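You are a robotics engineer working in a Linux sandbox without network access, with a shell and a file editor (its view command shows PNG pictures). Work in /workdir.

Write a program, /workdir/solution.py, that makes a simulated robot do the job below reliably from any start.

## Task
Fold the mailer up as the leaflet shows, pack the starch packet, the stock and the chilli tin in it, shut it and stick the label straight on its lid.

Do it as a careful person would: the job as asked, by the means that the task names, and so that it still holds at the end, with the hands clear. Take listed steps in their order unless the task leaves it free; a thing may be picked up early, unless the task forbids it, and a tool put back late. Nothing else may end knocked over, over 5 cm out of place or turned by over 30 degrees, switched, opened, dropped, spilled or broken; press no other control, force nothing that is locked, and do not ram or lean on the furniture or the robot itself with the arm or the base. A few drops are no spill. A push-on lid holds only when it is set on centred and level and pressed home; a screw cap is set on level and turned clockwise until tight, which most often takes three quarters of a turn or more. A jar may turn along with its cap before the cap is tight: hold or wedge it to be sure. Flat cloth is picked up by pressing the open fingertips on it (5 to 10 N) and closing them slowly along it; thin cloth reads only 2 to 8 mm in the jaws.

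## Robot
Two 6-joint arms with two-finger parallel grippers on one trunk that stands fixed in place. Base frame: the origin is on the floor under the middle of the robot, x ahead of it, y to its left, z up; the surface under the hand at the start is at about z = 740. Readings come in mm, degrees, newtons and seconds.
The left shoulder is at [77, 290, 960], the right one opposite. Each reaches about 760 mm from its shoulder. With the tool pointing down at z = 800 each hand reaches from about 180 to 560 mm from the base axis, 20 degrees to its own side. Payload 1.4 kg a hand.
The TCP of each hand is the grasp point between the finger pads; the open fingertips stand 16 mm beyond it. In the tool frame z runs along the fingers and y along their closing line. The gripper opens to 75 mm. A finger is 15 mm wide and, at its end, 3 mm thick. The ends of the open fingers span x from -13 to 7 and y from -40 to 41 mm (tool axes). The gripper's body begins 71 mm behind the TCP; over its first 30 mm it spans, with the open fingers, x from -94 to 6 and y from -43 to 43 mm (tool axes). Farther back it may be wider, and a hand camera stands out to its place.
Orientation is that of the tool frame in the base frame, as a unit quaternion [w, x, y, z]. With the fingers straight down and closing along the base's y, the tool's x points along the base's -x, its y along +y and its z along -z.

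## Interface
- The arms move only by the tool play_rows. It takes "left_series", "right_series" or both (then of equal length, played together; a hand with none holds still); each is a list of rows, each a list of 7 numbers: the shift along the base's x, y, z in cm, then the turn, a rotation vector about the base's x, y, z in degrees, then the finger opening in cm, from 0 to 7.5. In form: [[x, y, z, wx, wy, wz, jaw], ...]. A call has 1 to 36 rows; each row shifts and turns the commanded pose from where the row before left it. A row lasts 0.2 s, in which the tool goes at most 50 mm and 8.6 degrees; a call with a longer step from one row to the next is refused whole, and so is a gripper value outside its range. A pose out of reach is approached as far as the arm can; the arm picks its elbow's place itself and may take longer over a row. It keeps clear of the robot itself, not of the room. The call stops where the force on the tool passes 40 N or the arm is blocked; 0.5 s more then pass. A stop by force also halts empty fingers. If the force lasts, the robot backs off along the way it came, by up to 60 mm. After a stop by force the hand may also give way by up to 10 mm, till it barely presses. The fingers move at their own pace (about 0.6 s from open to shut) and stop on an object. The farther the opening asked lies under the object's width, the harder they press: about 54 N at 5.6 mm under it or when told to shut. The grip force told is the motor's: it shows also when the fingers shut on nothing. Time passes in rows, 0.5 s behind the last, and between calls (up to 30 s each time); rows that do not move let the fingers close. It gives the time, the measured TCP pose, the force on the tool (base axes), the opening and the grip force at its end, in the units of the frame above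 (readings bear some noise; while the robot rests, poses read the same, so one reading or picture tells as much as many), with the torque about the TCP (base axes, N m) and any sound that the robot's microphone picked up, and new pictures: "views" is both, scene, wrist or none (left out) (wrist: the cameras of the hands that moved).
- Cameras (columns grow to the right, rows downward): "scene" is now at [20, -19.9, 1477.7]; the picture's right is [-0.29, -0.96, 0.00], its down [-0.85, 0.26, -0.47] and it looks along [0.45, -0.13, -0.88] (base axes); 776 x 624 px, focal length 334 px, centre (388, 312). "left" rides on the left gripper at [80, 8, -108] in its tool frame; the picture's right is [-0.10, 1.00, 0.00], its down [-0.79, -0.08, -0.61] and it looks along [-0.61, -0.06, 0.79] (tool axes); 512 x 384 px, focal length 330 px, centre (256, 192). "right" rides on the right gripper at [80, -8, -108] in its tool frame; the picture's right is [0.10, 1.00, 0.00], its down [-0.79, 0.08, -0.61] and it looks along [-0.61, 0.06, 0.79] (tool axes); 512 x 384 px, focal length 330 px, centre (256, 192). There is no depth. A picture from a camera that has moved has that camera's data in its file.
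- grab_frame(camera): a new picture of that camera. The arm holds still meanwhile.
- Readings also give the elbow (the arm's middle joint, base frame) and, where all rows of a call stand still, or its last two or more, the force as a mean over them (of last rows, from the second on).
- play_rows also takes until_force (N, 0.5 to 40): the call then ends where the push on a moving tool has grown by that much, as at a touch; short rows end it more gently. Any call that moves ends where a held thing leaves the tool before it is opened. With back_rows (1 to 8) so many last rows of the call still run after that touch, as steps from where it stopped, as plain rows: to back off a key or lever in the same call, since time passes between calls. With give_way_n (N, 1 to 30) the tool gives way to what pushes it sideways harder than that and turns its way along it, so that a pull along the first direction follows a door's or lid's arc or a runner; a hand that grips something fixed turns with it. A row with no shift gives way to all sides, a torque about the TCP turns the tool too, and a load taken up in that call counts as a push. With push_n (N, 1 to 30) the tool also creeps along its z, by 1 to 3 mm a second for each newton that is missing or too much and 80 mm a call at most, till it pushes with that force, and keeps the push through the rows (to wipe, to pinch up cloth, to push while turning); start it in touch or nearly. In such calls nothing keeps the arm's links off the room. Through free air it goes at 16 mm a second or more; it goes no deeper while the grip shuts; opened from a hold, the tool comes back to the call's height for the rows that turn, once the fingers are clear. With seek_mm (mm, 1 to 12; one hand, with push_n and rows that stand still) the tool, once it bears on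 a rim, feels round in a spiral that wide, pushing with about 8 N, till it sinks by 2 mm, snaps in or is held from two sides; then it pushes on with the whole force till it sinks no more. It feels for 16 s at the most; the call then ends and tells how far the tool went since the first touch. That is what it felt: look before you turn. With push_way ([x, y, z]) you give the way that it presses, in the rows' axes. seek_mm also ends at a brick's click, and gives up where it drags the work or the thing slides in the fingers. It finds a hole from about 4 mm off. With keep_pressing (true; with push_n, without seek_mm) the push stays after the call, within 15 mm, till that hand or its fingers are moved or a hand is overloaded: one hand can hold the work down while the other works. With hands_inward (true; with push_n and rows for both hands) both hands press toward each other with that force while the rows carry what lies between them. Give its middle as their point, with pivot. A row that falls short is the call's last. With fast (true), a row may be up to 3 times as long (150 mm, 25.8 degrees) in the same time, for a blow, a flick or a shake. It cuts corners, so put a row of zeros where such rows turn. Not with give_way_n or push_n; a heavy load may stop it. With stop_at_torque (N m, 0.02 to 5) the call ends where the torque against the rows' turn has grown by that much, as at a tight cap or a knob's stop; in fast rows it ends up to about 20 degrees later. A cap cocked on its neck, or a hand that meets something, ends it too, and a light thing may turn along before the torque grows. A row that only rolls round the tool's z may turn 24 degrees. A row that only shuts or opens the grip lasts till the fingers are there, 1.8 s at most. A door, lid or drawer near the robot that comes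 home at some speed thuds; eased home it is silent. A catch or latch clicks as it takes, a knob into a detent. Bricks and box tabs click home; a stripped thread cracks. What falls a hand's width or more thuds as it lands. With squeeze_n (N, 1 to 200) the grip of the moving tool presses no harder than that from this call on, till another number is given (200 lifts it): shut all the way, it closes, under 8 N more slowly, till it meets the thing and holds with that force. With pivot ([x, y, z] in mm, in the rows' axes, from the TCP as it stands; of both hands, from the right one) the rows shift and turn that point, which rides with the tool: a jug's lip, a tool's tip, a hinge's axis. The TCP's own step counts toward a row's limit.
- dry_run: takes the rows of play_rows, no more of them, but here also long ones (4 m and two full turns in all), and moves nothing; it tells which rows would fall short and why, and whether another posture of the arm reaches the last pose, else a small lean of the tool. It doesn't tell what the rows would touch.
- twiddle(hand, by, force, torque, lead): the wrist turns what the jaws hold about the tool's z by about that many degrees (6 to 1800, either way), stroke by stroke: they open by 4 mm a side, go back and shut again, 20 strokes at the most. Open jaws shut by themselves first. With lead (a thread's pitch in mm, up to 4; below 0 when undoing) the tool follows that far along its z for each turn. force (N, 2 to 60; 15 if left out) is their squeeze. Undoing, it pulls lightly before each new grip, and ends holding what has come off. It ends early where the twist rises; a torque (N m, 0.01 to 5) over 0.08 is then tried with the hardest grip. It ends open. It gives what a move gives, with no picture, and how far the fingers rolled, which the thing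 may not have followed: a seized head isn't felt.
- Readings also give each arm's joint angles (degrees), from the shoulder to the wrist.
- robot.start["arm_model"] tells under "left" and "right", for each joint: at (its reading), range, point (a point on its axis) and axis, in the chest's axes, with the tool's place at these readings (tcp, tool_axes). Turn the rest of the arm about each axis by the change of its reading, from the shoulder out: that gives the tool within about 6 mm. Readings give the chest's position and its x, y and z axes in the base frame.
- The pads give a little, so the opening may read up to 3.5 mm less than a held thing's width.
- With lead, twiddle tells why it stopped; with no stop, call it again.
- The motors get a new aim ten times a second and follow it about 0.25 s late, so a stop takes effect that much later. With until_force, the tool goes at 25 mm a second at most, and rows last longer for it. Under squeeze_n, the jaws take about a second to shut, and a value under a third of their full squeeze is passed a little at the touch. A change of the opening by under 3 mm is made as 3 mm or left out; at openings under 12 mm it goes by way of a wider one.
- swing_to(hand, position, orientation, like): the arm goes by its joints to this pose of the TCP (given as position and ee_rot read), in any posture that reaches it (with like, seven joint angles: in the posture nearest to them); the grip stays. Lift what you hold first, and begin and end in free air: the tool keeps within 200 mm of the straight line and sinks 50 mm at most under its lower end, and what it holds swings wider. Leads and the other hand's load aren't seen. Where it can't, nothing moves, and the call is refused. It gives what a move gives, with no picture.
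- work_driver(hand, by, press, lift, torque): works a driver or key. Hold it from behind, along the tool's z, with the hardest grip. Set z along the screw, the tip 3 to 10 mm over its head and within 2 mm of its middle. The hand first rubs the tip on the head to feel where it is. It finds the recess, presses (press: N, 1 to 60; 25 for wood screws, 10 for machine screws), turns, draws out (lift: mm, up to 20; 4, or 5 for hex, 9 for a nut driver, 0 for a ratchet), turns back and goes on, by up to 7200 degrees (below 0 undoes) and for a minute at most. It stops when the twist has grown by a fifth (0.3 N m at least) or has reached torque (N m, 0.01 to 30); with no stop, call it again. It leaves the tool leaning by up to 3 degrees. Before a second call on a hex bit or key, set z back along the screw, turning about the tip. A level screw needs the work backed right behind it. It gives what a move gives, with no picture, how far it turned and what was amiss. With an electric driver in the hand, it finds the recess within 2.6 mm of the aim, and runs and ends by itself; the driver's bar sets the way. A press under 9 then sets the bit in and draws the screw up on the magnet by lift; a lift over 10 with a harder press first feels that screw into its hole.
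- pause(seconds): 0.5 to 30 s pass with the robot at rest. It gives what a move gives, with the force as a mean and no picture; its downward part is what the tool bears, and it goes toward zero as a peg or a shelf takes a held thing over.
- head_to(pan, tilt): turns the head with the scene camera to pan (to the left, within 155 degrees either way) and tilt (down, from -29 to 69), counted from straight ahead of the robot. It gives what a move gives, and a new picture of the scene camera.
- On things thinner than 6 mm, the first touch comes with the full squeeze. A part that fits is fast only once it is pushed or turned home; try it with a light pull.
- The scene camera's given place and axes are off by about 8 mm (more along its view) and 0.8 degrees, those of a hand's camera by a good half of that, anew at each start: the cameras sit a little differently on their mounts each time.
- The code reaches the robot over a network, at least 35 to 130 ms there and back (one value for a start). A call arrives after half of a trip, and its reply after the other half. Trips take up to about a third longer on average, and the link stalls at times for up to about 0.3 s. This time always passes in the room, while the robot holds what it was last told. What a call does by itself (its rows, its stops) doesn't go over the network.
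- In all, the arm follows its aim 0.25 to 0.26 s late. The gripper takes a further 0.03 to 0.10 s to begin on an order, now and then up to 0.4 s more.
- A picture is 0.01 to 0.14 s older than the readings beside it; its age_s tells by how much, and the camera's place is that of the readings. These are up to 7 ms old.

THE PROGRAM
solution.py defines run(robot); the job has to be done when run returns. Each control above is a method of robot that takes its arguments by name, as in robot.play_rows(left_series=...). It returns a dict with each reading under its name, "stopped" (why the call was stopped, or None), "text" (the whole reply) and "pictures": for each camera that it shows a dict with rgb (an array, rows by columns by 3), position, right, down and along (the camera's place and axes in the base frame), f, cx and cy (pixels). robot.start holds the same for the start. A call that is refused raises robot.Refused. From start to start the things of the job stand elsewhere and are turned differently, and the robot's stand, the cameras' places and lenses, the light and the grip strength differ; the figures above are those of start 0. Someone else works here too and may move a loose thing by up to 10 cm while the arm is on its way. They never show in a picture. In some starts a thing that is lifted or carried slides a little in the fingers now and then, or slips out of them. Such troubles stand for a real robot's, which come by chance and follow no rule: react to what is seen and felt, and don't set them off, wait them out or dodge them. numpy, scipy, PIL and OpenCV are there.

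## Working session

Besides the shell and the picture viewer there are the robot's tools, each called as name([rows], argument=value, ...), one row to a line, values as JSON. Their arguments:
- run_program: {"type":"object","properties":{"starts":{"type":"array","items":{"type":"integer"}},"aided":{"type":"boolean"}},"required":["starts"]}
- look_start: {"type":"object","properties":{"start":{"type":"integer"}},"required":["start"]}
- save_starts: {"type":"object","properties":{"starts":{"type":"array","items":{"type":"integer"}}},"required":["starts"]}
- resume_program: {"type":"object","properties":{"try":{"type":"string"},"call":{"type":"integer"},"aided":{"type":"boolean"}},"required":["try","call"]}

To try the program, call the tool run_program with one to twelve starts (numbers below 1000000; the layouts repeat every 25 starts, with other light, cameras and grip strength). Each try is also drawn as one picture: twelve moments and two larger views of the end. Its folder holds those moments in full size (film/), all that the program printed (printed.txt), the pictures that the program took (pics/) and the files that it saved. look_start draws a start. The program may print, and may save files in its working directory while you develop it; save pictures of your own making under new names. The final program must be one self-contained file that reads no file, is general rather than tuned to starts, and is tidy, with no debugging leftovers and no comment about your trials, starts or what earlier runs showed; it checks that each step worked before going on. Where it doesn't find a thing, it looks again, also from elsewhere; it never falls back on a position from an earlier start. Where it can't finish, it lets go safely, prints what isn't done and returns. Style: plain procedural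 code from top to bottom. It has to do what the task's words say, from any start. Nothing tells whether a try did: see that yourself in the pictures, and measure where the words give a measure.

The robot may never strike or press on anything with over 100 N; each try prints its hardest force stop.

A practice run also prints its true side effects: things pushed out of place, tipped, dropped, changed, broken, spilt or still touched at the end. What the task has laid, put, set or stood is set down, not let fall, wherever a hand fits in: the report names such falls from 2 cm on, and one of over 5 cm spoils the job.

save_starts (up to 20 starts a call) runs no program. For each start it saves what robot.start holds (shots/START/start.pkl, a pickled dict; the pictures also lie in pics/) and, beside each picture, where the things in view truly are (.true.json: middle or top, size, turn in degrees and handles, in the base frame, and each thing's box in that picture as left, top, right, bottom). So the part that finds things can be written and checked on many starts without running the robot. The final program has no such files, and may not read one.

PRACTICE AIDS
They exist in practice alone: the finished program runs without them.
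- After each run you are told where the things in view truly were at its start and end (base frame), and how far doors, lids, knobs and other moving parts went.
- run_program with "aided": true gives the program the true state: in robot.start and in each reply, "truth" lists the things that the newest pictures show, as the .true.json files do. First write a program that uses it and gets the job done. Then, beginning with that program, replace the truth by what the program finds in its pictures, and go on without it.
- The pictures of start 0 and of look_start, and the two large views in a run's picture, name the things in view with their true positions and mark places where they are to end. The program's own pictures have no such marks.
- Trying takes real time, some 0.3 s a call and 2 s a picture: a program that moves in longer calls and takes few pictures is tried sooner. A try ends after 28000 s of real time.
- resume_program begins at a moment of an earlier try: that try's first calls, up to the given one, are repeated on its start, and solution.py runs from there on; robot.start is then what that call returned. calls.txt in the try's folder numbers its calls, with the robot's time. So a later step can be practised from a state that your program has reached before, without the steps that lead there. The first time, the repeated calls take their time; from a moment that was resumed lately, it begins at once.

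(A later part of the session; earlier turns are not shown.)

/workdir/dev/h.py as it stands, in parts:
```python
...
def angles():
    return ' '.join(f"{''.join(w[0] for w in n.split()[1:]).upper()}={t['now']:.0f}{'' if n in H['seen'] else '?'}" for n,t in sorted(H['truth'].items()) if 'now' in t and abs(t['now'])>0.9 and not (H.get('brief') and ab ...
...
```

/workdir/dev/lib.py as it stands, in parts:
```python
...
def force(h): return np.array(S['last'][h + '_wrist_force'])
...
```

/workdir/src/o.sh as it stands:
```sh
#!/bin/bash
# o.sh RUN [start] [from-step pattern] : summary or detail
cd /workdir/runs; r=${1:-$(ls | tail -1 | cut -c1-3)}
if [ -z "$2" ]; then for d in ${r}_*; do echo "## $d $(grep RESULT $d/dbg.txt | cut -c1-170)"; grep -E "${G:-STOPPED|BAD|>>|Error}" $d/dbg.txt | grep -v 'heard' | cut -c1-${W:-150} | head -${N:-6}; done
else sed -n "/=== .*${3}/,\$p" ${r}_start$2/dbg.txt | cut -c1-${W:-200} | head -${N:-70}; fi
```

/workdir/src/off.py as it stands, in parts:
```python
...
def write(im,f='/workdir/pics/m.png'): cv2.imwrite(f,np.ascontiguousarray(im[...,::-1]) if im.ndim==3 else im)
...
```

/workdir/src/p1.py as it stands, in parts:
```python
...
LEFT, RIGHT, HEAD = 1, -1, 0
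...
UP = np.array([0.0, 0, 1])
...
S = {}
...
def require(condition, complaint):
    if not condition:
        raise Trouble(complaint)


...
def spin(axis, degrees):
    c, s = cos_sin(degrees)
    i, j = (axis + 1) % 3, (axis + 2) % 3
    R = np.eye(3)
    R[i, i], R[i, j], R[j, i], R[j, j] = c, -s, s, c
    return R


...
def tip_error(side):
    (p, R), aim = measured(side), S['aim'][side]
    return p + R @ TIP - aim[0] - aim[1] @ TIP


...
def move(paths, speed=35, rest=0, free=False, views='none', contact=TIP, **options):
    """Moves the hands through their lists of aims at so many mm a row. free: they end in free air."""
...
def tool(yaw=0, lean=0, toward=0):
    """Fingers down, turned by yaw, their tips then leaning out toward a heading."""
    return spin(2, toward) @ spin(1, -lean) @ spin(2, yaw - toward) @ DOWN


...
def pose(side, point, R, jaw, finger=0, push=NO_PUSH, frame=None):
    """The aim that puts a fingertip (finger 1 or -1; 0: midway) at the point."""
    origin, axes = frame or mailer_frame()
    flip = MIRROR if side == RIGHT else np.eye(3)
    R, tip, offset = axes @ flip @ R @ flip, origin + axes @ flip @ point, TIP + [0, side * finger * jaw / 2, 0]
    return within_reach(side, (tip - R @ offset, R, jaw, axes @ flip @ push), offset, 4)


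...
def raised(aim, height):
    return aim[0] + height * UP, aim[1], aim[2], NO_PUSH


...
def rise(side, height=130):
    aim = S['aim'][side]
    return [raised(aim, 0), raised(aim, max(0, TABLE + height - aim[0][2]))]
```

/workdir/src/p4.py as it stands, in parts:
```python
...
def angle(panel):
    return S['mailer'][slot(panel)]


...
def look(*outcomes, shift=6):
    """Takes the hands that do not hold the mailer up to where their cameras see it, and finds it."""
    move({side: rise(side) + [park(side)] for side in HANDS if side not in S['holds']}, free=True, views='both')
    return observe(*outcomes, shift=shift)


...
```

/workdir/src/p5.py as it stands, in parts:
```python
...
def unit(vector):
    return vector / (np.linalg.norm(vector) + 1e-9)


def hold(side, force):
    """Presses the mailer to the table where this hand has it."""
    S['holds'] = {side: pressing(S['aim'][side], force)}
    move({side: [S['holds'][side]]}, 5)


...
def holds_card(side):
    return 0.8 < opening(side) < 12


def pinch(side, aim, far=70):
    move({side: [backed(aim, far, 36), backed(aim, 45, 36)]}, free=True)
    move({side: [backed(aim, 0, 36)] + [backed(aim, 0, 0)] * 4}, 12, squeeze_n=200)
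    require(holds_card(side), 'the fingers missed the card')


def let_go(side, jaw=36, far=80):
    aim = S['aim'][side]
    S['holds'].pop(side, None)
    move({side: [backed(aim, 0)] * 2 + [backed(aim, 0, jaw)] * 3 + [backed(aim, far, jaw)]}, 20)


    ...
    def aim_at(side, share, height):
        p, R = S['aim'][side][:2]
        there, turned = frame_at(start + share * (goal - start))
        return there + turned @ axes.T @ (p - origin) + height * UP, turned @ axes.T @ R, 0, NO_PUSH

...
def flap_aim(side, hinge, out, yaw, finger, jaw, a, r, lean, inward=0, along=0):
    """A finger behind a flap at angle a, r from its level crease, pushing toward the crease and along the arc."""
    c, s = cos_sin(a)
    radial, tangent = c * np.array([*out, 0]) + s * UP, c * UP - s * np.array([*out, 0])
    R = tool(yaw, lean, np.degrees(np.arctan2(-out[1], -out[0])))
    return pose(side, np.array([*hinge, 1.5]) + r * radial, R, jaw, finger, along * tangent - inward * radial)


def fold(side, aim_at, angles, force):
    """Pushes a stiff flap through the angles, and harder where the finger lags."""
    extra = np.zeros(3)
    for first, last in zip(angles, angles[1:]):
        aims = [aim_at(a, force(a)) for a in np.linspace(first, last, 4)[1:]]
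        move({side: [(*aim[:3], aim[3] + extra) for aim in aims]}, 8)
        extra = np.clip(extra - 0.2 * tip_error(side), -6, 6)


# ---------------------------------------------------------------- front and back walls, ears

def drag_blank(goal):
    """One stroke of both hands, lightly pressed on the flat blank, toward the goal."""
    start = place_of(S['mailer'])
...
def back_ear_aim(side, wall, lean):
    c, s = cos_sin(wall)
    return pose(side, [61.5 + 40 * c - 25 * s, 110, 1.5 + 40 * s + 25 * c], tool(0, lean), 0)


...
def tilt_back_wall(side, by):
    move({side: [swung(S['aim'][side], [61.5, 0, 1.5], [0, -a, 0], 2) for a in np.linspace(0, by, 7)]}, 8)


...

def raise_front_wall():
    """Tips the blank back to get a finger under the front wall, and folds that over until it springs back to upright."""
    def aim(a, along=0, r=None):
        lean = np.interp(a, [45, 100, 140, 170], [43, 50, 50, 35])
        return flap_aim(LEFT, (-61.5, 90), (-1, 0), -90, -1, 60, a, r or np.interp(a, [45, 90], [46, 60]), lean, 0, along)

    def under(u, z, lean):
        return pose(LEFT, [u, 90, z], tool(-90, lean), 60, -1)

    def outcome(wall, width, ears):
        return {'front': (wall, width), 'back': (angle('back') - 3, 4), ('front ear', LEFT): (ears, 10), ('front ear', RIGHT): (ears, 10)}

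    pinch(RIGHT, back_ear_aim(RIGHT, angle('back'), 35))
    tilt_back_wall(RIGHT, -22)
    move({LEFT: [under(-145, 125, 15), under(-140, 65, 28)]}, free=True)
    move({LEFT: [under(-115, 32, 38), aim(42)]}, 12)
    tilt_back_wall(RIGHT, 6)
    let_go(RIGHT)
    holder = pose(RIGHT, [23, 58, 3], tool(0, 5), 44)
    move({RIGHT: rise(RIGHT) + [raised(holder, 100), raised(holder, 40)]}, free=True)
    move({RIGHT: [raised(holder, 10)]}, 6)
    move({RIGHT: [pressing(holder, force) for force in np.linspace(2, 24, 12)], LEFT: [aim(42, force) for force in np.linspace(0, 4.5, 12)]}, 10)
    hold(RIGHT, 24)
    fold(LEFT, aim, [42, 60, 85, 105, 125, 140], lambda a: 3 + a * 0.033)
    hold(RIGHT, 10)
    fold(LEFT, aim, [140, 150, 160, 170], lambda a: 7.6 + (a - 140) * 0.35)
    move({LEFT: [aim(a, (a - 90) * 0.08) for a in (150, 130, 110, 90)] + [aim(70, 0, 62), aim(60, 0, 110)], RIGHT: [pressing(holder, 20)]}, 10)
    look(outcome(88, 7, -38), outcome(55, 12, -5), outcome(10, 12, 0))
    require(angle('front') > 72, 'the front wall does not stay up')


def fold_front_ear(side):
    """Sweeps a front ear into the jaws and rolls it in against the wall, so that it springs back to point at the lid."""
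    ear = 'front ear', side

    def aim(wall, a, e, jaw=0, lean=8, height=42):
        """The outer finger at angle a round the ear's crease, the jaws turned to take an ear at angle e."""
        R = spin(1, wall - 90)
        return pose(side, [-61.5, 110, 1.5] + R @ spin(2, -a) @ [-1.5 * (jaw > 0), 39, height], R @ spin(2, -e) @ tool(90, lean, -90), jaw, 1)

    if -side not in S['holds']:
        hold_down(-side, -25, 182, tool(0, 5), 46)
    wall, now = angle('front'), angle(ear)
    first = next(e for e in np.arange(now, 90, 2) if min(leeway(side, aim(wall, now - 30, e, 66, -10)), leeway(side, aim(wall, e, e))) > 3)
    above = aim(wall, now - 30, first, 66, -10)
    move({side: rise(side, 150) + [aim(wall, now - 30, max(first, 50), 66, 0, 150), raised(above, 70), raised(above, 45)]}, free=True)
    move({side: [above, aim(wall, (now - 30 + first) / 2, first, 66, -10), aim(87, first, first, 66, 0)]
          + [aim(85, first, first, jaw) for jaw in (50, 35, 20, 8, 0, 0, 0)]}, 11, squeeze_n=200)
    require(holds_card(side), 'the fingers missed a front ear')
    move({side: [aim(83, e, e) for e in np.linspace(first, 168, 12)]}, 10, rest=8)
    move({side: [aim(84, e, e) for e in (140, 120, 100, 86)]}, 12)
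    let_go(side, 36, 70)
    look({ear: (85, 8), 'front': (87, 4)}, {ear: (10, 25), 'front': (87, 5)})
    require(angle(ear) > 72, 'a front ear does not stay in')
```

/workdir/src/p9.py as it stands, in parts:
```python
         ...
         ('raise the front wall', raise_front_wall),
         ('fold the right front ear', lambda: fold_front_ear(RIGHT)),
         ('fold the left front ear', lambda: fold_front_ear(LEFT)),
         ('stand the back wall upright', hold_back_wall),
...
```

```bash
cd /workdir && python3 - <<'E'
s=open('src/p5.py').read()
a=s.index("def fold(side"); b=s.index("# ---------------------------------------------------------------- front and back")
s=s[:a]+'''def fold(side, aim_at, angles, force):
    """Pushes a stiff flap through the angles, and harder where the finger lags."""
    extra = 0
    for first, last in zip(angles, angles[1:]):
        for stroke in (np.linspace(first, last, 4)[1:], [last] * 3):
            move({side: [aim_at(a, force(a) + extra) for a in stroke]}, 8)
            lag = -tip_error(side) @ unit(S['aim'][side][3])
            extra = np.clip(extra + 0.17 * lag, -2.5, 4)
            if lag < 9:
                break


'''+s[b:]
a=s.index("def raise_front_wall"); b=s.index("def fold_front_ear")
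s=s[:a]+'''def raise_front_wall():
    """Tips the blank back to get a finger under the front wall, and folds that over until it springs back to upright."""
    side = LEFT if S['mailer'][1] > -30 else RIGHT

    def aim(a, along=0, r=50, jaw=60):
        return flap_aim(side, (-61.5, 90), (-1, 0), -90, -1, jaw, a, r, np.interp(a, [45, 100, 140, 170], [43, 50, 50, 35]), 0, along)

    def under(u, z, lean):
        return pose(side, [u, 90, z], tool(-90, lean), 60, -1)

    def outcome(wall, width, ears):
        return {'front': (wall, width), 'back': (angle('back') - 3, 4), ('front ear', LEFT): (ears, 10), ('front ear', RIGHT): (ears, 10)}

    def holder(u, tilt=0, force=0):
        return pose(-side, [61.5, 58, 0] + spin(1, tilt) @ [u - 61.5, 0, 3], tool(0, 5), 44, 0, -force * UP)

    pinch(-side, back_ear_aim(-side, angle('back'), 35))
    tilt_back_wall(-side, -22)
    move({side: [under(-145, 125, 15), under(-140, 65, 28)]}, free=True)
    move({side: [under(-115, 32, 38), aim(42)]}, 12)
    tilt_back_wall(-side, 6)
    let_go(-side)
    move({-side: rise(-side) + [raised(holder(-20, 40), 50), holder(-20, 40)]}, free=True)
    move({-side: [holder(-20, 30), holder(-20, 18, 1)]}, 6)
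    shares = np.linspace(0, 1, 11)[1:]
    move({-side: [holder(-20, 18 * (1 - share), 1 + 13 * share) for share in shares], side: [aim(42, 4.5 * share) for share in shares]}, 10)
    hold(-side, 20)
    fold(side, aim, [42, 52, 66], lambda a: 5.5)
    move({side: [aim(55, 3)] + [aim(46, 1, 50, jaw) for jaw in (60, 45, 30, 15, 0, 0, 0)]}, 16, squeeze_n=200)
    require(holds_card(side), 'the finger missed the front wall')
    move({-side: [holder(-20), raised(holder(-20), 20), raised(holder(23), 20)]}, 12)
    move({-side: [holder(23)]}, 5)
    hold(-side, 23)
    move({side: [aim(46, 1, 50, jaw) for jaw in (15, 30, 45, 60)]})
    fold(side, aim, [46, 65, 85, 105, 125, 140], lambda a: np.interp(a, [46, 65, 140], [3, 6, 8]))
    hold(-side, 10)
    fold(side, aim, [140, 150, 160, 170], lambda a: 8 + (a - 140) * 0.37)
    move({side: [aim(a, (a - 90) * 0.08) for a in (150, 130, 110, 90)] + [aim(70, 0, 58), aim(60, 0, 105)], -side: [holder(23, 0, 20)]}, 10)
    look(outcome(90, 7, -38), outcome(55, 12, -5), outcome(10, 12, 0))
    require(angle('front') > 72, 'the front wall does not stay up')


'''+s[b:]
open('src/p5.py','w').write(s)

s=open('src/p9.py').read()
s=s.replace("""         ('fold the right front ear', lambda: fold_front_ear(RIGHT)),
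         ('fold the left front ear', lambda: fold_front_ear(LEFT)),""","""         ('fold the first front ear', lambda: fold_front_ear(next(iter(S['holds'])))),
         ('fold the second front ear', lambda: fold_front_ear(next(iter(S['holds'])))),""")
open('src/p9.py','w').write(s)
E
grep -n "holds" src/p5.py src/p6.py src/p4.py | cut -c1-150; N=22 W=150 src/o.sh 067 21 "right front ear" | cut -c1-150
```

```text
src/p5.py:11:    S['holds'] = {side: pressing(S['aim'][side], force)}
src/p5.py:12:    move({side: [S['holds'][side]]}, 5)
src/p5.py:22:def holds_card(side):
src/p5.py:29:    require(holds_card(side), 'the fingers missed the card')
src/p5.py:34:    S['holds'].pop(side, None)
src/p5.py:191:    require(holds_card(side), 'the finger missed the front wall')
src/p5.py:213:    if -side not in S['holds']:
src/p5.py:221:    require(holds_card(side), 'the fingers missed a front ear')
src/p6.py:9:    S['holds'].clear()
src/p6.py:18:    require(holds_card(RIGHT) and angle('back') > 70, 'the back wall does not come upright')
src/p6.py:63:    held = S['holds'][-side]
src/p4.py:58:    move({side: rise(side) + [park(side)] for side in HANDS if side not in S['holds']}, free=True, views='both')
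=== fold the right front ear: call 89 t=246.6
#90 fold_front_ear/hold_down:704 L[-26 182 26]e[-2 0 1]F[1 0 2]w47 M[-1 -1 0]
#91 fold_front_ear/hold_down:705 L[-25 183 2]e[-1 0 -1]F[-1 0 2]w47 M[-1 -1 0]
#92 hold_down/hold:699 L[-27 183 0]e[-2 0 -3]F[1 2 22]w47 M[-1 -1 0]
#93 fold_front_ear:891 R[-69 -111 85]e[-1 -3 -3]F[0 0 2]w66 M[-1 -1 0]
#94 fold_front_ear:892 R[-52 -145 45]e[-2 1 0]F[2 2 1]w2.3 M[-1 -1 0] RFE=22
#95 fold_front_ear:895 R[-57 -72 48]e[1 -1 4]F[2 2 2]w2.3 M[-1 -1 0] FW=84 RFE=164
#96 fold_front_ear:895 R[-57 -72 48]e[1 -1 4]F[2 1 2]w2.3 M[-1 -1 0]
#97 fold_front_ear:896 R[-28 -113 49]e[-2 0 1]F[4 2 0]w1.9 M[-1 -1 0] RFE=87
#98 fold_front_ear/let_go:722 R[-24 -113 117]e[0 -1 -1]F[0 2 -2]w36 M[-1 -1 0]
#99 fold_front_ear/look:621 R[-48 -215 181]e[1 -1 1]F[5 2 1]w50 M[-1 -1 0]
   see q=0.70 at [370.  50.  -2.] err[ 1.2 -0.7 -0.2]  1.4s
=== fold the left front ear: call 99 t=281.6
#100 fold_front_ear/hold_down:704 R[-25 -182 23]e[-1 1 -2]F[1 1 1]w46 M[-1 1 0]
#101 fold_front_ear/hold_down:705 R[-26 -183 4]e[-1 0 1]F[1 1 1]w46 M[-1 1 0]
#102 hold_down/hold:699 R[-28 -184 0]e[-4 -1 -3]F[1 0 22]w46 M[-1 1 0]
#103 fold_front_ear:891 L[-68 122 87]e[0 1 -1]F[0 0 1]w66 M[-1 1 0]
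#104 fold_front_ear:892 L[-66 147 45]e[-1 -2 1]F[1 -1 0]w1.9 M[0 0 -1] LFE=3
#105 fold_front_ear:895 L[-57 73 48]e[2 1 4]F[3 0 2]w1.9 M[0 0 -1]t1 LFE=164
#106 fold_front_ear:895 L[-57 73 48]e[2 1 4]F[2 -1 2]w2.3 M[0 0 -1]t1
#107 fold_front_ear:896 L[-29 113 48]e[-1 1 1]F[2 -1 0]w1.9 M[0 0 -1] LFE=86
#108 fold_front_ear/let_go:722 L[-25 112 118]e[1 -1 0]F[0 -1 -2]w36 M[0 0 -1]
```

```bash
cd /workdir && wc -l src/*.py && cat src/p1.py
```

```text
    4 src/build.py
   92 src/dev.py
   21 src/m.py
   30 src/off.py
  234 src/p1.py
   63 src/p2.py
  273 src/p3.py
  124 src/p4.py
  226 src/p5.py
  112 src/p6.py
   38 src/p9.py
   22 src/v.py
   15 src/ve.py
 1254 total
"""Folds the mailer, packs it, shuts it and labels it.

Lengths are in mm, angles in degrees, forces in N. The mailer's frame has its origin on the table under the middle
of the base, u toward the lid, v to the left and z up. Hand poses are written for the left hand in that frame and are
mirrored for the right one. An aim is (TCP, tool axes, jaw opening, force that the fingertips are to exert).
"""
import re

import cv2
import numpy as np
from scipy.optimize import least_squares
from scipy.spatial.transform import Rotation

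LEFT, RIGHT, HEAD = 1, -1, 0
HANDS = (LEFT, RIGHT)
NAME = {LEFT: 'left', RIGHT: 'right', HEAD: 'scene'}
TABLE = 740.0
UP = np.array([0.0, 0, 1])
NO_PUSH = np.zeros(3)
S = {}


class Trouble(Exception):
    """A step did not go as planned."""


def require(condition, complaint):
    if not condition:
        raise Trouble(complaint)


# ---------------------------------------------------------------- arms

DOWN = np.diag([-1.0, 1.0, -1.0])
MIRROR = np.diag([1.0, -1.0, 1.0])
TIP, PALM = np.array([2.0, 0, 16]), np.array([6.0, 0, -71])
LINKS = np.array([[20.1, 0, 0], [0, 0, 263.8], [-60.1, 0, 244.9], [0, 0, 73.8], [0, 0, 0], [43.9, 0, 166.3]])
LOWEST = np.array([-146.0, -86, 16, -88, 4, -118])
HIGHEST = np.array([171.0, 116, 173, 88, 176, 118])
STIFFNESS = np.array([80.0, 72, 65, 13, 13, 10])  # N m per radian
DEAD_BAND = np.array([0.18, 0.62, 0.4, 0.25, 0.3, 0.3])


def cos_sin(degrees):
    return np.cos(np.radians(degrees)), np.sin(np.radians(degrees))


def turn(vector):
    return Rotation.from_rotvec(vector, degrees=True).as_matrix()


def turn_of(R):
    return Rotation.from_matrix(R).as_rotvec(degrees=True)


def spin(axis, degrees):
    c, s = cos_sin(degrees)
    i, j = (axis + 1) % 3, (axis + 2) % 3
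    R = np.eye(3)
    R[i, i], R[i, j], R[j, i], R[j, j] = c, -s, s, c
    return R


def forward(side, q):
    """TCP and tool axes at these joint angles, with a point on each joint's axis and that axis."""
    p, R, points, axes = np.array([60.0, side * 300, 959.8]), np.eye(3), [], []
    for angle, axis, sign, link in zip(q - [0, 0, 0, 0, 90, 0], (2, 1, 1, 1, 0, 2), (-side, 1, 1, 1, -side, -side), LINKS):
        points.append(p)
        axes.append(sign * R[:, axis])
        R = R @ spin(axis, sign * angle)
        p = p + R @ link
    return p, R, np.array(points), np.array(axes)


def inverse(side, p, R):
    wrist = p - R @ LINKS[5] - [60, side * 300, 959.8]
    heading = np.degrees(np.arctan2(wrist[1], wrist[0]))
    local = spin(2, -heading) @ R
    pitch = np.degrees(np.arctan2(local[0, 2], local[2, 2])) % 360
    swing = np.degrees(np.arcsin(np.clip(local[1, 2], -1, 1)))
    rest = spin(0, swing) @ spin(1, -pitch) @ local
    roll = np.degrees(np.arctan2(rest[1, 0], rest[0, 0]))
    c, s = cos_sin(pitch)
    out, up = np.hypot(wrist[0], wrist[1]) - 20.1 - 73.8 * s, wrist[2] - 73.8 * c
    upper, lower = 263.8, np.hypot(60.1, 244.9)
    bend = np.arccos(np.clip((out ** 2 + up ** 2 - upper ** 2 - lower ** 2) / (2 * upper * lower), -1, 1))
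    shoulder = np.degrees(np.arctan2(out, up) - np.arctan2(lower * np.sin(bend), upper + lower * np.cos(bend)))
    elbow = np.degrees(bend + np.arctan2(60.1, 244.9))
    return np.array([-side * heading, shoulder, elbow, pitch - shoulder - elbow, 90 + side * swing, -side * roll])


def read_pose(side):
    w, x, y, z = S['reply'][NAME[side] + '_ee_rot']
    return np.array(S['reply'][NAME[side] + '_position'], float), Rotation.from_quat([x, y, z, w]).as_matrix()


def opening(side):
    return S['reply'][NAME[side] + '_width']


def joints_for(side, aim):
    """The joint readings at which the hand is truly at the aim."""
    return inverse(side, *aim[:2]) - S['errors'][side][:6]


def measured(side):
    return forward(side, inverse(side, *read_pose(side)) + S['errors'][side][:6])[:2]


def leeway(side, aim):
    """Degrees left to the nearest joint limit."""
    q = joints_for(side, aim)
    return min((q - LOWEST).min(), (HIGHEST - q).min())


def within_reach(side, aim, offset=TIP, margin=1):
    """The aim, leaned forward about its fingertip as far as elbow and wrist need it."""
    R, tip, axis = aim[1], aim[0] + aim[1] @ offset, mailer_frame()[1][:, 1]
    for _ in range(30):
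        q = joints_for(side, (tip - R @ offset, R))
        excess = max(LOWEST[2] + 3 * margin - q[2], q[3] + margin - HIGHEST[3])
        if excess <= 0:
            break
        R = turn(-min(2, 0.3 + excess / 3) * axis) @ R
    return tip - R @ offset, R, *aim[2:]


def tip_error(side):
    (p, R), aim = measured(side), S['aim'][side]
    return p + R @ TIP - aim[0] - aim[1] @ TIP


def rebase(side, jaw):
    S['command'][side] = read_pose(side)
    S['aim'][side] = (*measured(side), jaw, NO_PUSH)
    S['lead'][side] = np.zeros(6)


def trim(side):
    """In free air, takes what the hand lacks of its aim into the next command."""
    (p, R), wanted, command = read_pose(side), forward(side, joints_for(side, S['aim'][side])), S['command'][side]
    S['command'][side] = command[0] + p - wanted[0], R @ wanted[1].T @ command[1]


def between(start, aims, speed):
    dense = []
    for aim in aims:
        (p, R, jaw, push), rotation = start, turn_of(aim[1] @ start[1].T)
        count = np.ceil(max(np.linalg.norm(aim[0] - p) / speed, np.linalg.norm(rotation) / min(7.0, 1 + speed / 2),
                            np.linalg.norm(aim[3] - push) / max(2.0, speed / 5), 1e-3))
        for share in np.arange(1, count + 1) / count:
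            dense.append((p + share * (aim[0] - p), turn(share * rotation) @ R, jaw + share * (aim[2] - jaw), push + share * (aim[3] - push)))
        start = aim
    return dense


def row_to(side, aim, contact):
    """The next row; it leads the soft joints by their dead band and by what the push bends them."""
    aim = within_reach(side, aim)
    q = joints_for(side, aim)
    S['lead'][side] = np.clip(S['lead'][side] + 2 * (q - joints_for(side, S['aim'][side])), -DEAD_BAND, DEAD_BAND)
    p, R, points, axes = forward(side, q)
    torque = np.cross(axes, (p + R @ contact - points) / 1000) @ aim[3]
    p, R = forward(side, np.clip(q + S['lead'][side] + np.degrees(torque / STIFFNESS), LOWEST, HIGHEST))[:2]
    shift, rotation = p - S['command'][side][0], turn_of(R @ S['command'][side][1].T)
    shift, rotation = shift / max(1, np.linalg.norm(shift) / 49), rotation / max(1, np.linalg.norm(rotation) / 8.5)
    S['command'][side] = S['command'][side][0] + shift, turn(rotation) @ S['command'][side][1]
    S['aim'][side] = aim
    return [*map(float, shift / 10), *map(float, rotation), float(np.clip(aim[2] / 10, 0, 7.5))]


def move(paths, speed=35, rest=0, free=False, views='none', contact=TIP, **options):
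    """Moves the hands through their lists of aims at so many mm a row. free: they end in free air."""
    dense = {side: between(S['aim'][side], aims, speed) for side, aims in paths.items()}
    done, count = 0, max(map(len, dense.values())) + rest
    while done < count:
        batch = range(done, min(count, done + 36))
        rows = {NAME[side] + '_series': [row_to(side, aims[min(i, len(aims) - 1)], contact) for i in batch] for side, aims in dense.items()}
        reply = S['reply'] = S['robot'].play_rows(**rows, **options, views=views if batch.stop == count else 'none')
        S['clicks'] += str(reply.get('heard')).count('click')
        done, stopped = batch.stop, reply['stopped'] or ''
        if 'left the tool' in stopped:  # card also jumps in the jaws; the callers check what they hold
            done = batch.start + int(re.search(r'\d+', stopped).group())
            count = max(count, done + 2)
            for side in HANDS:
                S['command'][side] = read_pose(side)
                dense.setdefault(side, [S['aim'][side]])
        elif stopped or any('out of reach' in key for key in reply):
            for side in HANDS if stopped else paths:
                rebase(side, 0 if S['aim'][side][2] == 0 and reply[NAME[side] + '_finger_force'] > 5 else opening(side))
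            raise Trouble(stopped or 'a pose is out of reach')
    for side in paths if free else ():
        trim(side)


def tool(yaw=0, lean=0, toward=0):
    """Fingers down, turned by yaw, their tips then leaning out toward a heading."""
    return spin(2, toward) @ spin(1, -lean) @ spin(2, yaw - toward) @ DOWN


def mailer_frame():
    return np.array([*S['mailer'][:2], TABLE]), spin(2, S['mailer'][5])


def pose(side, point, R, jaw, finger=0, push=NO_PUSH, frame=None):
    """The aim that puts a fingertip (finger 1 or -1; 0: midway) at the point."""
    origin, axes = frame or mailer_frame()
    flip = MIRROR if side == RIGHT else np.eye(3)
    R, tip, offset = axes @ flip @ R @ flip, origin + axes @ flip @ point, TIP + [0, side * finger * jaw / 2, 0]
    return within_reach(side, (tip - R @ offset, R, jaw, axes @ flip @ push), offset, 4)


def pressing(aim, force):
    return (*aim[:3], -force * UP)


def backed(aim, distance, jaw=None):
    return aim[0] - distance * aim[1][:, 2], aim[1], aim[2] if jaw is None else jaw, NO_PUSH


def raised(aim, height):
    return aim[0] + height * UP, aim[1], aim[2], NO_PUSH


def swung(aim, point, vector, force=0):
    """The aim turned about a point; point and rotation vector are in the mailer's frame."""
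    origin, axes = mailer_frame()
    centre, R = origin + axes @ point, turn(axes @ vector)
    return centre + R @ (aim[0] - centre), R @ aim[1], aim[2], -force * UP


def rise(side, height=130):
    aim = S['aim'][side]
    return [raised(aim, 0), raised(aim, max(0, TABLE + height - aim[0][2]))]
```

```bash
cd /workdir && cat src/p2.py src/p3.py
```

```text
# ---------------------------------------------------------------- the mailer's panels

# name, parent, outline of the left half on the flat blank (u toward the lid, v to the left); the first point lies on the crease
MIDDLE = [('base', None, [(-61.5, 113), (61.5, 113)]),
          ('front', 'base', [(-61.5, 110), (-134, 110)]),
          ('back', 'base', [(61.5, 110), (134.5, 110)]),
          ('lid', 'back', [(134.5, 102), (254.5, 102)]),
          ('tuck', 'lid', [(254.5, 98), (300, 98), (314, 91), (320.5, 75)])]
SIDES = [('front ear', 'front', [(-63.5, 110), (-63.5, 167.5), (-115, 167.5), (-126, 152), (-130, 134), (-130, 110)]),
         ('back ear', 'back', [(63.5, 110), (63.5, 167.5), (115, 167.5), (126, 152), (130, 134), (130, 110)]),
         ('outer', 'base', [(-61.5, 113), (-61.5, 186), (61.5, 186), (61.5, 113)]),
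         ('top', 'outer', [(-58, 186), (-58, 193), (58, 193), (58, 186)]),
         ('inner', 'top', [(-58, 193), (-55.5, 262.5), (55.5, 262.5), (58, 193)]),
         ('wing', 'lid', [(136, 102), (139.5, 120), (150, 136), (167, 153), (186, 166.5), (224, 166.5), (246, 102)])]


def build_model():
    keys, parents, pivots, axes, outlines = [], [], [], [], []
    for name, parent, half in MIDDLE:
        keys.append(name)
        parents.append(parent)
        pivots.append([half[0][0], 0, 0])
        axes.append([0, -np.sign(half[0][0]), 0])
        outlines.append(np.array(half + [(u, -v) for u, v in half[::-1]]))
    for side in HANDS:
        for name, parent, outline in SIDES:
            keys.append((name, side))
            parents.append(parent if parent in keys else (parent, side))
            pivots.append([0, side * outline[0][1], 0])
            axes.append([side, 0, 0])
            outlines.append(np.array(outline) * [1, side])
    parents = [-1] + [keys.index(parent) for parent in parents[1:]]
    chart = np.full((700, 700), -1, np.int16)
    carries = np.eye(len(keys), dtype=bool)
    for k, outline in enumerate(outlines):
        cv2.fillPoly(chart, [np.round(outline[:, ::-1] + 350).astype(np.int32)], k)
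        carries[k] |= carries[max(parents[k], 0)]
    edges = []
    for k, outline in enumerate(outlines):
        for a, b in zip(outline, np.roll(outline, -1, 0)):
            length = np.linalg.norm(b - a)
            along, count = (b - a) / length, int(length / 9)
            out = np.array([along[1], -along[0]]) * np.sign((a - outline.mean(0)) @ [along[1], -along[0]])
            for share in (np.arange(count) + 0.5) / max(count, 1):
                point = a + share * (b - a)
                beyond = chart[tuple(np.round(point + 1.4 * out + 350).astype(int))]
                edges.append([*point, 0, *along, 0, *out, 0, k, beyond < 0 or (beyond != parents[k] and parents[beyond] != k)])
    edges = np.array(edges, float)
    return dict(keys=keys, parents=parents, pivots=np.array(pivots, float), axes=np.array(axes, float), chart=chart, carries=carries, outlines=outlines,
                points=edges[:, :3], along=edges[:, 3:6], out=edges[:, 6:9], panel=edges[:, 9].astype(int), cut=edges[:, 10] > 0)


M = build_model()


def panel_frames(origin, axes, angles):
    turns, shifts = [axes], [origin + 1.5 * axes[:, 2]]
    for parent, pivot, R in zip(M['parents'][1:], M['pivots'][1:], turn(M['axes'][1:] * angles[1:, None])):
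        turns.append(turns[parent] @ R)
        shifts.append(shifts[parent] + turns[parent] @ pivot - turns[-1] @ pivot)
    return np.array(turns), np.array(shifts)


# ---------------------------------------------------------------- pictures

def tones(rgb):
    """Logarithm of the red, and of red over blue."""
    logs = cv2.log(rgb.astype(np.float32) + 8)
    return logs[..., 0], logs[..., 0] - logs[..., 2]


def foreign_mask(rgb, warm):
    """Where the picture shows neither card nor wood."""
    red, warmth = tones(rgb)
    needed = warm - np.interp(red, [4.0, 4.8], [0.07, 0.2])
    return cv2.morphologyEx((cv2.blur(warmth, (3, 3)) < needed).astype(np.uint8), cv2.MORPH_OPEN, np.ones((3, 3), np.uint8))


def edge_maps(rgb):
    """Strength (0 to 1) of steps and grooves in eight directions, in a mix of colours that hides the wood's grain."""
    red, warmth = tones(rgb)
    plain = cv2.GaussianBlur(red + 0.6 * warmth, (0, 0), 0.9)
    gx, gy = (cv2.Sobel(plain, -1, 1 - i, i, scale=1 / 8) for i in (0, 1))
    gxx, gxy, gyy = (cv2.Sobel(plain, -1, 2 - i, i, scale=1 / 4) for i in (0, 1, 2))
    maps = []
    y, x = np.mgrid[-3:4, -3:4]
    for c, s in zip(*map(np.ndarray.tolist, cos_sin(np.arange(8) * 22.5))):
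        line = np.maximum(0, 1 - np.abs(c * x + s * y)) * (np.hypot(x, y) < 3.7)
        line = (line / line.sum()).astype(np.float32)
        step, groove = (cv2.filter2D(g, -1, line) for g in (c * gx + s * gy, c * c * gxx + 2 * c * s * gxy + s * s * gyy))
        maps.append(step * step + 2 * np.maximum(groove, 0) ** 2)
    strongest = np.max(maps, 0)
    return maps / (cv2.dilate(strongest, np.ones((5, 5), np.uint8)) + 2 * cv2.blur(np.minimum(strongest, 4e-4), (15, 15)) + 1e-4)


def project(view, points):
    local = (points - view['position']) @ view['axes']
    return view['centre'] + view['f'] * local[..., :2] / np.maximum(local[..., 2:], 1)


def true_camera(view, errors):
    """Position and axes of a view's camera, given the errors of its arm's joints (6) and of its mount (6)."""
    position, axes = view['told']
    if view['camera'] == HEAD:
        return position + errors[6:9], turn(errors[9:]) @ axes
    (p0, R0), (p1, R1) = (forward(view['camera'], view['joints'] + offsets)[:2] for offsets in (0, errors[:6]))
    return p1 + R1 @ (R0.T @ (position - p0) + errors[6:9]), R1 @ turn(errors[9:]) @ R0.T @ axes


def plain_view(camera, picture):
    view = dict(camera=camera, rgb=picture['rgb'], f=picture['f'], centre=np.array([picture['cx'], picture['cy']]) - 0.5,
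                told=(np.array(picture['position'], float), np.array([picture['right'], picture['down'], picture['along']], float).T),
                joints=camera and inverse(camera, *read_pose(camera)))
    view['position'], view['axes'] = true_camera(view, S['errors'][camera])
    view['pivot'] = view['position'] if camera == HEAD else measured(camera)[0]
    return view


def edge_view(view):
    """The view, halved or cut to the table's middle, with its edge maps."""
    if view['camera'] == HEAD:
        corner = np.clip(project(view, np.array([450.0, 0, TABLE])) - [190, 160], 0, None).astype(int)
        view = dict(view, rgb=view['rgb'][corner[1]:corner[1] + 300, corner[0]:corner[0] + 380], centre=view['centre'] - corner)
    else:
        view = dict(view, rgb=cv2.resize(view['rgb'], None, fx=0.5, fy=0.5, interpolation=cv2.INTER_AREA), f=view['f'] / 2, centre=view['centre'] / 2 - 0.25)
    foreign = cv2.dilate(foreign_mask(view['rgb'], S['warm'][view['camera']]), np.ones((5, 5), np.uint8)) > 0
    foreign[[0, -1]] = foreign[:, [0, -1]] = True
    sharp = edge_maps(view['rgb']) * ~foreign
    broad = np.array([cv2.GaussianBlur(cv2.dilate(m, np.ones((3, 3), np.uint8)), (0, 0), 1.5) for m in sharp])
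    return dict(view, sharp=sharp, fine=(sharp - 0.25) * ~foreign, broad=(broad - 0.25) * ~foreign)


def fresh_views():
    return [plain_view(camera, S['reply']['pictures'][name]) for camera, name in NAME.items() if name in S['reply']['pictures']]


def lookup(maps, bins, pixels):
    cells = np.clip(pixels + 0.5, 0, np.array(maps.shape[:0:-1], pixels.dtype) - 1).astype(np.int32)
    return maps[bins, cells[..., 1], cells[..., 0]]


# ---------------------------------------------------------------- fitting the panels to pictures
# A fit's vector x holds the mailer's place and turn (6), each panel's crease angle, and a nudge (6) for each view.

HINGES, VIEWS = 6, 6 + len(M['keys'])


def mailer_axes(x):
    return spin(2, x[5]) @ spin(1, x[4]) @ spin(0, x[3])


def nudged(view, twist):
    R, pivot = turn(twist[3:]), view['pivot'] + twist[:3]
    return dict(view, position=pivot + R @ (view['position'] - view['pivot']), axes=R @ view['axes'], pivot=pivot)


def seen_edges(view, frames):
    """Points on the panels' edges that no other panel hides, with their pixels and directions."""
    turns, shifts = frames
    k = M['panel']

    def placed(flat):
        return np.einsum('nij,nj->ni', turns[k], flat)

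    eyes = np.einsum('kji,kj->ki', turns, view['position'] - shifts)
    inset = np.einsum('kji,nkj->nki', turns, (placed(M['points'] - 3 * M['out']) + shifts[k])[:, None] - shifts, optimize=True)
    behind = inset[..., 2] * np.sign(eyes[:, 2]) < -0.5
    share = eyes[:, 2] / np.where(behind, eyes[:, 2] - inset[..., 2], 1)
    cells = np.clip(eyes[:, :2] + share[..., None] * (inset - eyes)[..., :2] + 350.5, 0, 699).astype(int)
    hidden = (behind & (M['chart'][cells[..., 0], cells[..., 1]] == np.arange(len(turns)))).any(1)
    rim = M['cut'] & (((eyes[k] - M['points']) * M['out']).sum(1) > 0)
    points = placed(M['points'] + np.outer(np.where(rim, 0, 1.5 * np.sign(eyes[k, 2])), UP)) + shifts[k]
    pixels = project(view, points)
    along = project(view, points + placed(M['along'])) - pixels
    length = np.linalg.norm(along, axis=1) + 1e-6
    normals = along[:, ::-1] * [1, -1] / length[:, None]
    edges = dict(points=points, pixels=pixels, normals=normals, panel=k, weight=np.minimum(length * 9, 8) / 4,
                 bins=np.round(np.arctan2(normals[:, 1], normals[:, 0]) * 8 / np.pi).astype(int) % 8)
    inside = ((pixels > -25) & (pixels < np.add(view['rgb'].shape[1::-1], 25))).all(1)
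    keep = ~hidden & inside & ((points - view['position']) @ view['axes'][:, 2] > 40)
    return {key: value[keep] for key, value in edges.items()}


def model_edges(views, x, slopes=False):
    """The visible edge points in each view; slopes: with the change of their pixels per unit of each entry of x."""
    frames = turns, shifts = panel_frames(x[:3], mailer_axes(x), x[HINGES:VIEWS])
    hinge_axes, hinge_points = np.einsum('kij,kj->ki', turns, M['axes']), np.einsum('kij,kj->ki', turns, M['pivots']) + shifts
    found = []
    for i, view in enumerate(views):
        own = slice(VIEWS + 6 * i, VIEWS + 6 * i + 6)
        view = nudged(view, x[own])
        edges = seen_edges(view, frames)
        found.append(edges)
        if slopes:
            points = edges['points'][:, None]
            motion = np.zeros((len(points), len(x), 3))
            motion[:, :3] = np.eye(3)
            motion[:, 3:6] = np.radians(np.cross([turns[0][:, 0], spin(2, x[5])[:, 1], UP], points - x[:3]))
            motion[:, HINGES:VIEWS] = np.radians(np.cross(hinge_axes, points - hinge_points)) * M['carries'][edges['panel'], :, None]
            motion[:, own] = -np.concatenate([motion[:, :3], np.radians(np.cross(np.eye(3), points - view['pivot']))], 1)
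            local, motion = (points - view['position']) @ view['axes'], motion @ view['axes']
            edges['slopes'] = view['f'] * (motion[..., :2] - motion[..., 2:] * local[..., :2] / local[..., 2:]) / local[..., 2:]
    return found


def agreement(views, x, kind='fine'):
    """How much of the pictures' edge the model explains; edges of the model that coincide count once."""
    total = 0
    for view, edges in zip(views, model_edges(views, x)):
        pixels, normals = edges['pixels'].astype(np.float32), edges['normals'].astype(np.float32)
        across, along = ((pixels @ ways.T).T - (pixels * ways).sum(1)[:, None] for ways in (normals, normals[:, ::-1] * np.float32([1, -1])))
        overlap = np.maximum(0, 1 - (across / 2.5) ** 2) * np.maximum(0, 1 - np.abs(along) / 6) * (normals @ normals.T) ** 2
        total += lookup(view[kind], edges['bins'], pixels) @ (edges['weight'] / np.maximum(1, overlap @ edges['weight'] / 1.5))
    return total


def supported_share(views, x):
    """The share of the model's unhidden edge that the pictures bear out."""
    values = np.concatenate([lookup(view['fine'], edges['bins'], edges['pixels']) for view, edges in zip(views, model_edges(views, x))])
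    return (values > 0.05).sum() / ((values != 0).sum() + 10)


def refine(views, x, mean, spread, widths=(4, 3, 2, 1.5, 1.2, 1, 1)):
    """Draws the model's edges onto the nearest edges in the pictures. Returns x and its inverse covariance."""
    offsets = np.arange(-8, 8.1, 0.5)
    for width in widths:
        normal, pull = np.diag(spread ** -2.0), (mean - x) / spread ** 2
        for view, edges in zip(views, model_edges(views, x, True)):
            if not len(edges['bins']):
                continue
            spots = (edges['pixels'][:, None] + offsets[:, None] * edges['normals'][:, None]).astype(np.float32)
            height, breadth = view['rgb'].shape[:2]
            rows = np.clip(spots[..., 1], 0, height - 1) + height * edges['bins'][:, None].astype(np.float32)
            profile = cv2.remap(view['sharp'].reshape(-1, breadth), spots[..., 0], rows, cv2.INTER_LINEAR) ** 2
            peak = (profile * np.exp(-offsets ** 2 / (2 * width ** 2))).argmax(1)
            profile *= np.abs(offsets - offsets[peak, None]) <= 1.5
            miss = profile @ offsets / (profile.sum(1) + 1e-9)
            weight = edges['weight'] * profile.max(1) * np.exp(-miss ** 2 / (2 * (1.3 * width) ** 2)) / max(width, 1.2) ** 2
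            slopes = np.einsum('npi,ni->np', edges['slopes'], edges['normals'])
            normal += slopes.T * weight @ slopes
            pull += slopes.T @ (weight * miss)
        x = x + np.linalg.solve(normal, pull)
    return x, normal


def search(views, x, spread, count, keep):
    """The best of many random steps from x."""
    steps = (S['random'].standard_normal((count, len(x))) * spread).astype(np.float32)
    steps[0] = 0
    scores = np.zeros(count)
    for view, edges in zip(views, model_edges(views, x, True)):
        few = slice(None, None, 1 + len(edges['bins']) // 130)
        pixels = edges['pixels'][few].astype(np.float32) + np.tensordot(steps, edges['slopes'][few].astype(np.float32), (1, 1))
        scores += lookup(view['broad'], edges['bins'][few], pixels) @ edges['weight'][few] * few.step
    return x + steps[np.argsort(-scores)[:keep]]


def best_fit(views, guesses, mean, spread):
    fits = [refine(views, search(views, guess, spread * 0.3, 500, 1)[0], mean, spread) for guess in guesses]
    return max(fits, key=lambda fit: agreement(views, fit[0]) - 0.5 * (((fit[0] - mean) / spread) ** 2).sum())


def sweep_table(views, x, reach, turns, keep):
    """The best places for the mailer within reach (x, y) of where x has it, at each of these turns."""
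    shifts = np.mgrid[-reach[0]:reach[0]:6, -reach[1]:reach[1]:6, :1].reshape(3, -1).T.astype(np.float32)
    best = []
    for by in turns:
        guess = x + by * np.eye(len(x))[5]
        scores = np.zeros(len(shifts))
        for view, edges in zip(views, model_edges(views, guess)):
            few = slice(None, None, 1 + len(edges['bins']) // 110)
            scores += lookup(view['broad'], edges['bins'][few], project(view, edges['points'][few] + shifts[:, None])) @ edges['weight'][few] * few.step
        guess[:3] += shifts[scores.argmax()]
        best.append((scores.max(), guess))
    return [guess for _, guess in sorted(best, key=lambda entry: -entry[0])[:keep]]


# ---------------------------------------------------------------- calibration on the flat blank

ARM_SPREAD = [1.2, 1.3, 1.8, 2.4, 1.6, 2.2, 4, 4, 5, 0.5, 0.5, 0.5]
ERROR_SPREAD = np.array([[0.01] * 6 + [8, 8, 10, 0.8, 0.8, 0.8], ARM_SPREAD, ARM_SPREAD])
OPEN_TIPS = np.array([[6, -39.5, 16], [6, 39.5, 16]])


def tip_pixels(view, errors):
    p, R = forward(view['camera'], view['joints'] + errors[:6])[:2]
    position, axes = true_camera(view, errors)
    return project(dict(view, position=position, axes=axes), p + OPEN_TIPS @ R.T)


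def fingertips(view):
    """Pixels of the open fingertips: the top ends of the two dark shapes near where they are expected."""
    tips = []
    for column, row in np.round(tip_pixels(view, np.zeros(12))).astype(int):
        patch = cv2.resize(view['rgb'][row - 35:row + 45, column - 35:column + 35].max(2), None, fx=4, fy=4, interpolation=cv2.INTER_CUBIC)
        light, dark = np.median(patch[:60]), np.percentile(patch[-60:], 10)
        count, labels, stats, _ = cv2.connectedComponentsWithStats((patch < (light + dark) / 2).astype(np.uint8))
        if count < 2 or light < 1.8 * dark:
            return None
        rows, columns = np.nonzero(labels == 1 + stats[1:, cv2.CC_STAT_AREA].argmax())
        tips.append([column - 35 + (columns[rows < rows.min() + 12].mean() + 0.5) / 4, row - 35 + rows.min() / 4])
    return np.array(tips)


def sight_blank(view, spread):
    """Where a camera is, reckoned from the flat blank that it sees, or None."""
    edges = edge_view(view)
    mean, spread = np.append(S['mailer'], np.zeros(6)), np.append(np.full(VIEWS, 1e-3), spread)
    x, normal = best_fit([edges], search([edges], mean, spread, 10000, 8), mean, spread)
    if supported_share([edges], x) < 0.5:
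        return None
    seen, (origin, axes) = nudged(view, x[VIEWS:]), mailer_frame()
    noise = np.linalg.inv(normal[VIEWS:, VIEWS:]) / 2 + np.diag([0.7, 0.7, 0.7, 0.04, 0.04, 0.04]) * (view['camera'] != HEAD)
    return dict(view=view, axes=axes.T @ seen['axes'], pivot=axes.T @ (seen['pivot'] - origin), arm=seen['axes'].T @ (seen['pivot'] - seen['position']),
                weights=np.linalg.cholesky(np.linalg.inv(noise)).T)


def solve_errors(sights, tips):
    """Finds the joints' and mounts' errors, and the blank's place, that explain all sights and the fingertips' pixels."""
    def misses(values):
        errors, origin, axes = values[3:].reshape(3, 12) * ERROR_SPREAD, np.array([*values[:2], TABLE]), spin(2, values[2])
        rows = [values[3:] / 3]
        for sight in sights:
            position, R = true_camera(sight['view'], errors[sight['view']['camera']])
            twist = np.append(origin + axes @ sight['pivot'] - position - R @ sight['arm'], turn_of(axes @ sight['axes'] @ R.T))
            rows.append(sight['weights'] @ twist / 3)
        for seen in tips.values():
            if seen:
                view = seen[0][0]
                rows.append((tip_pixels(view, errors[view['camera']]) - np.median([pixels for _, pixels in seen], 0)).ravel() / 4)
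        return np.concatenate(rows)

    values = least_squares(misses, np.append(S['mailer'][[0, 1, 5]], S['errors'] / ERROR_SPREAD), loss='soft_l1', max_nfev=12).x
    S['mailer'][[0, 1, 5]], S['errors'] = values[:3], values[3:].reshape(3, 12) * ERROR_SPREAD
```

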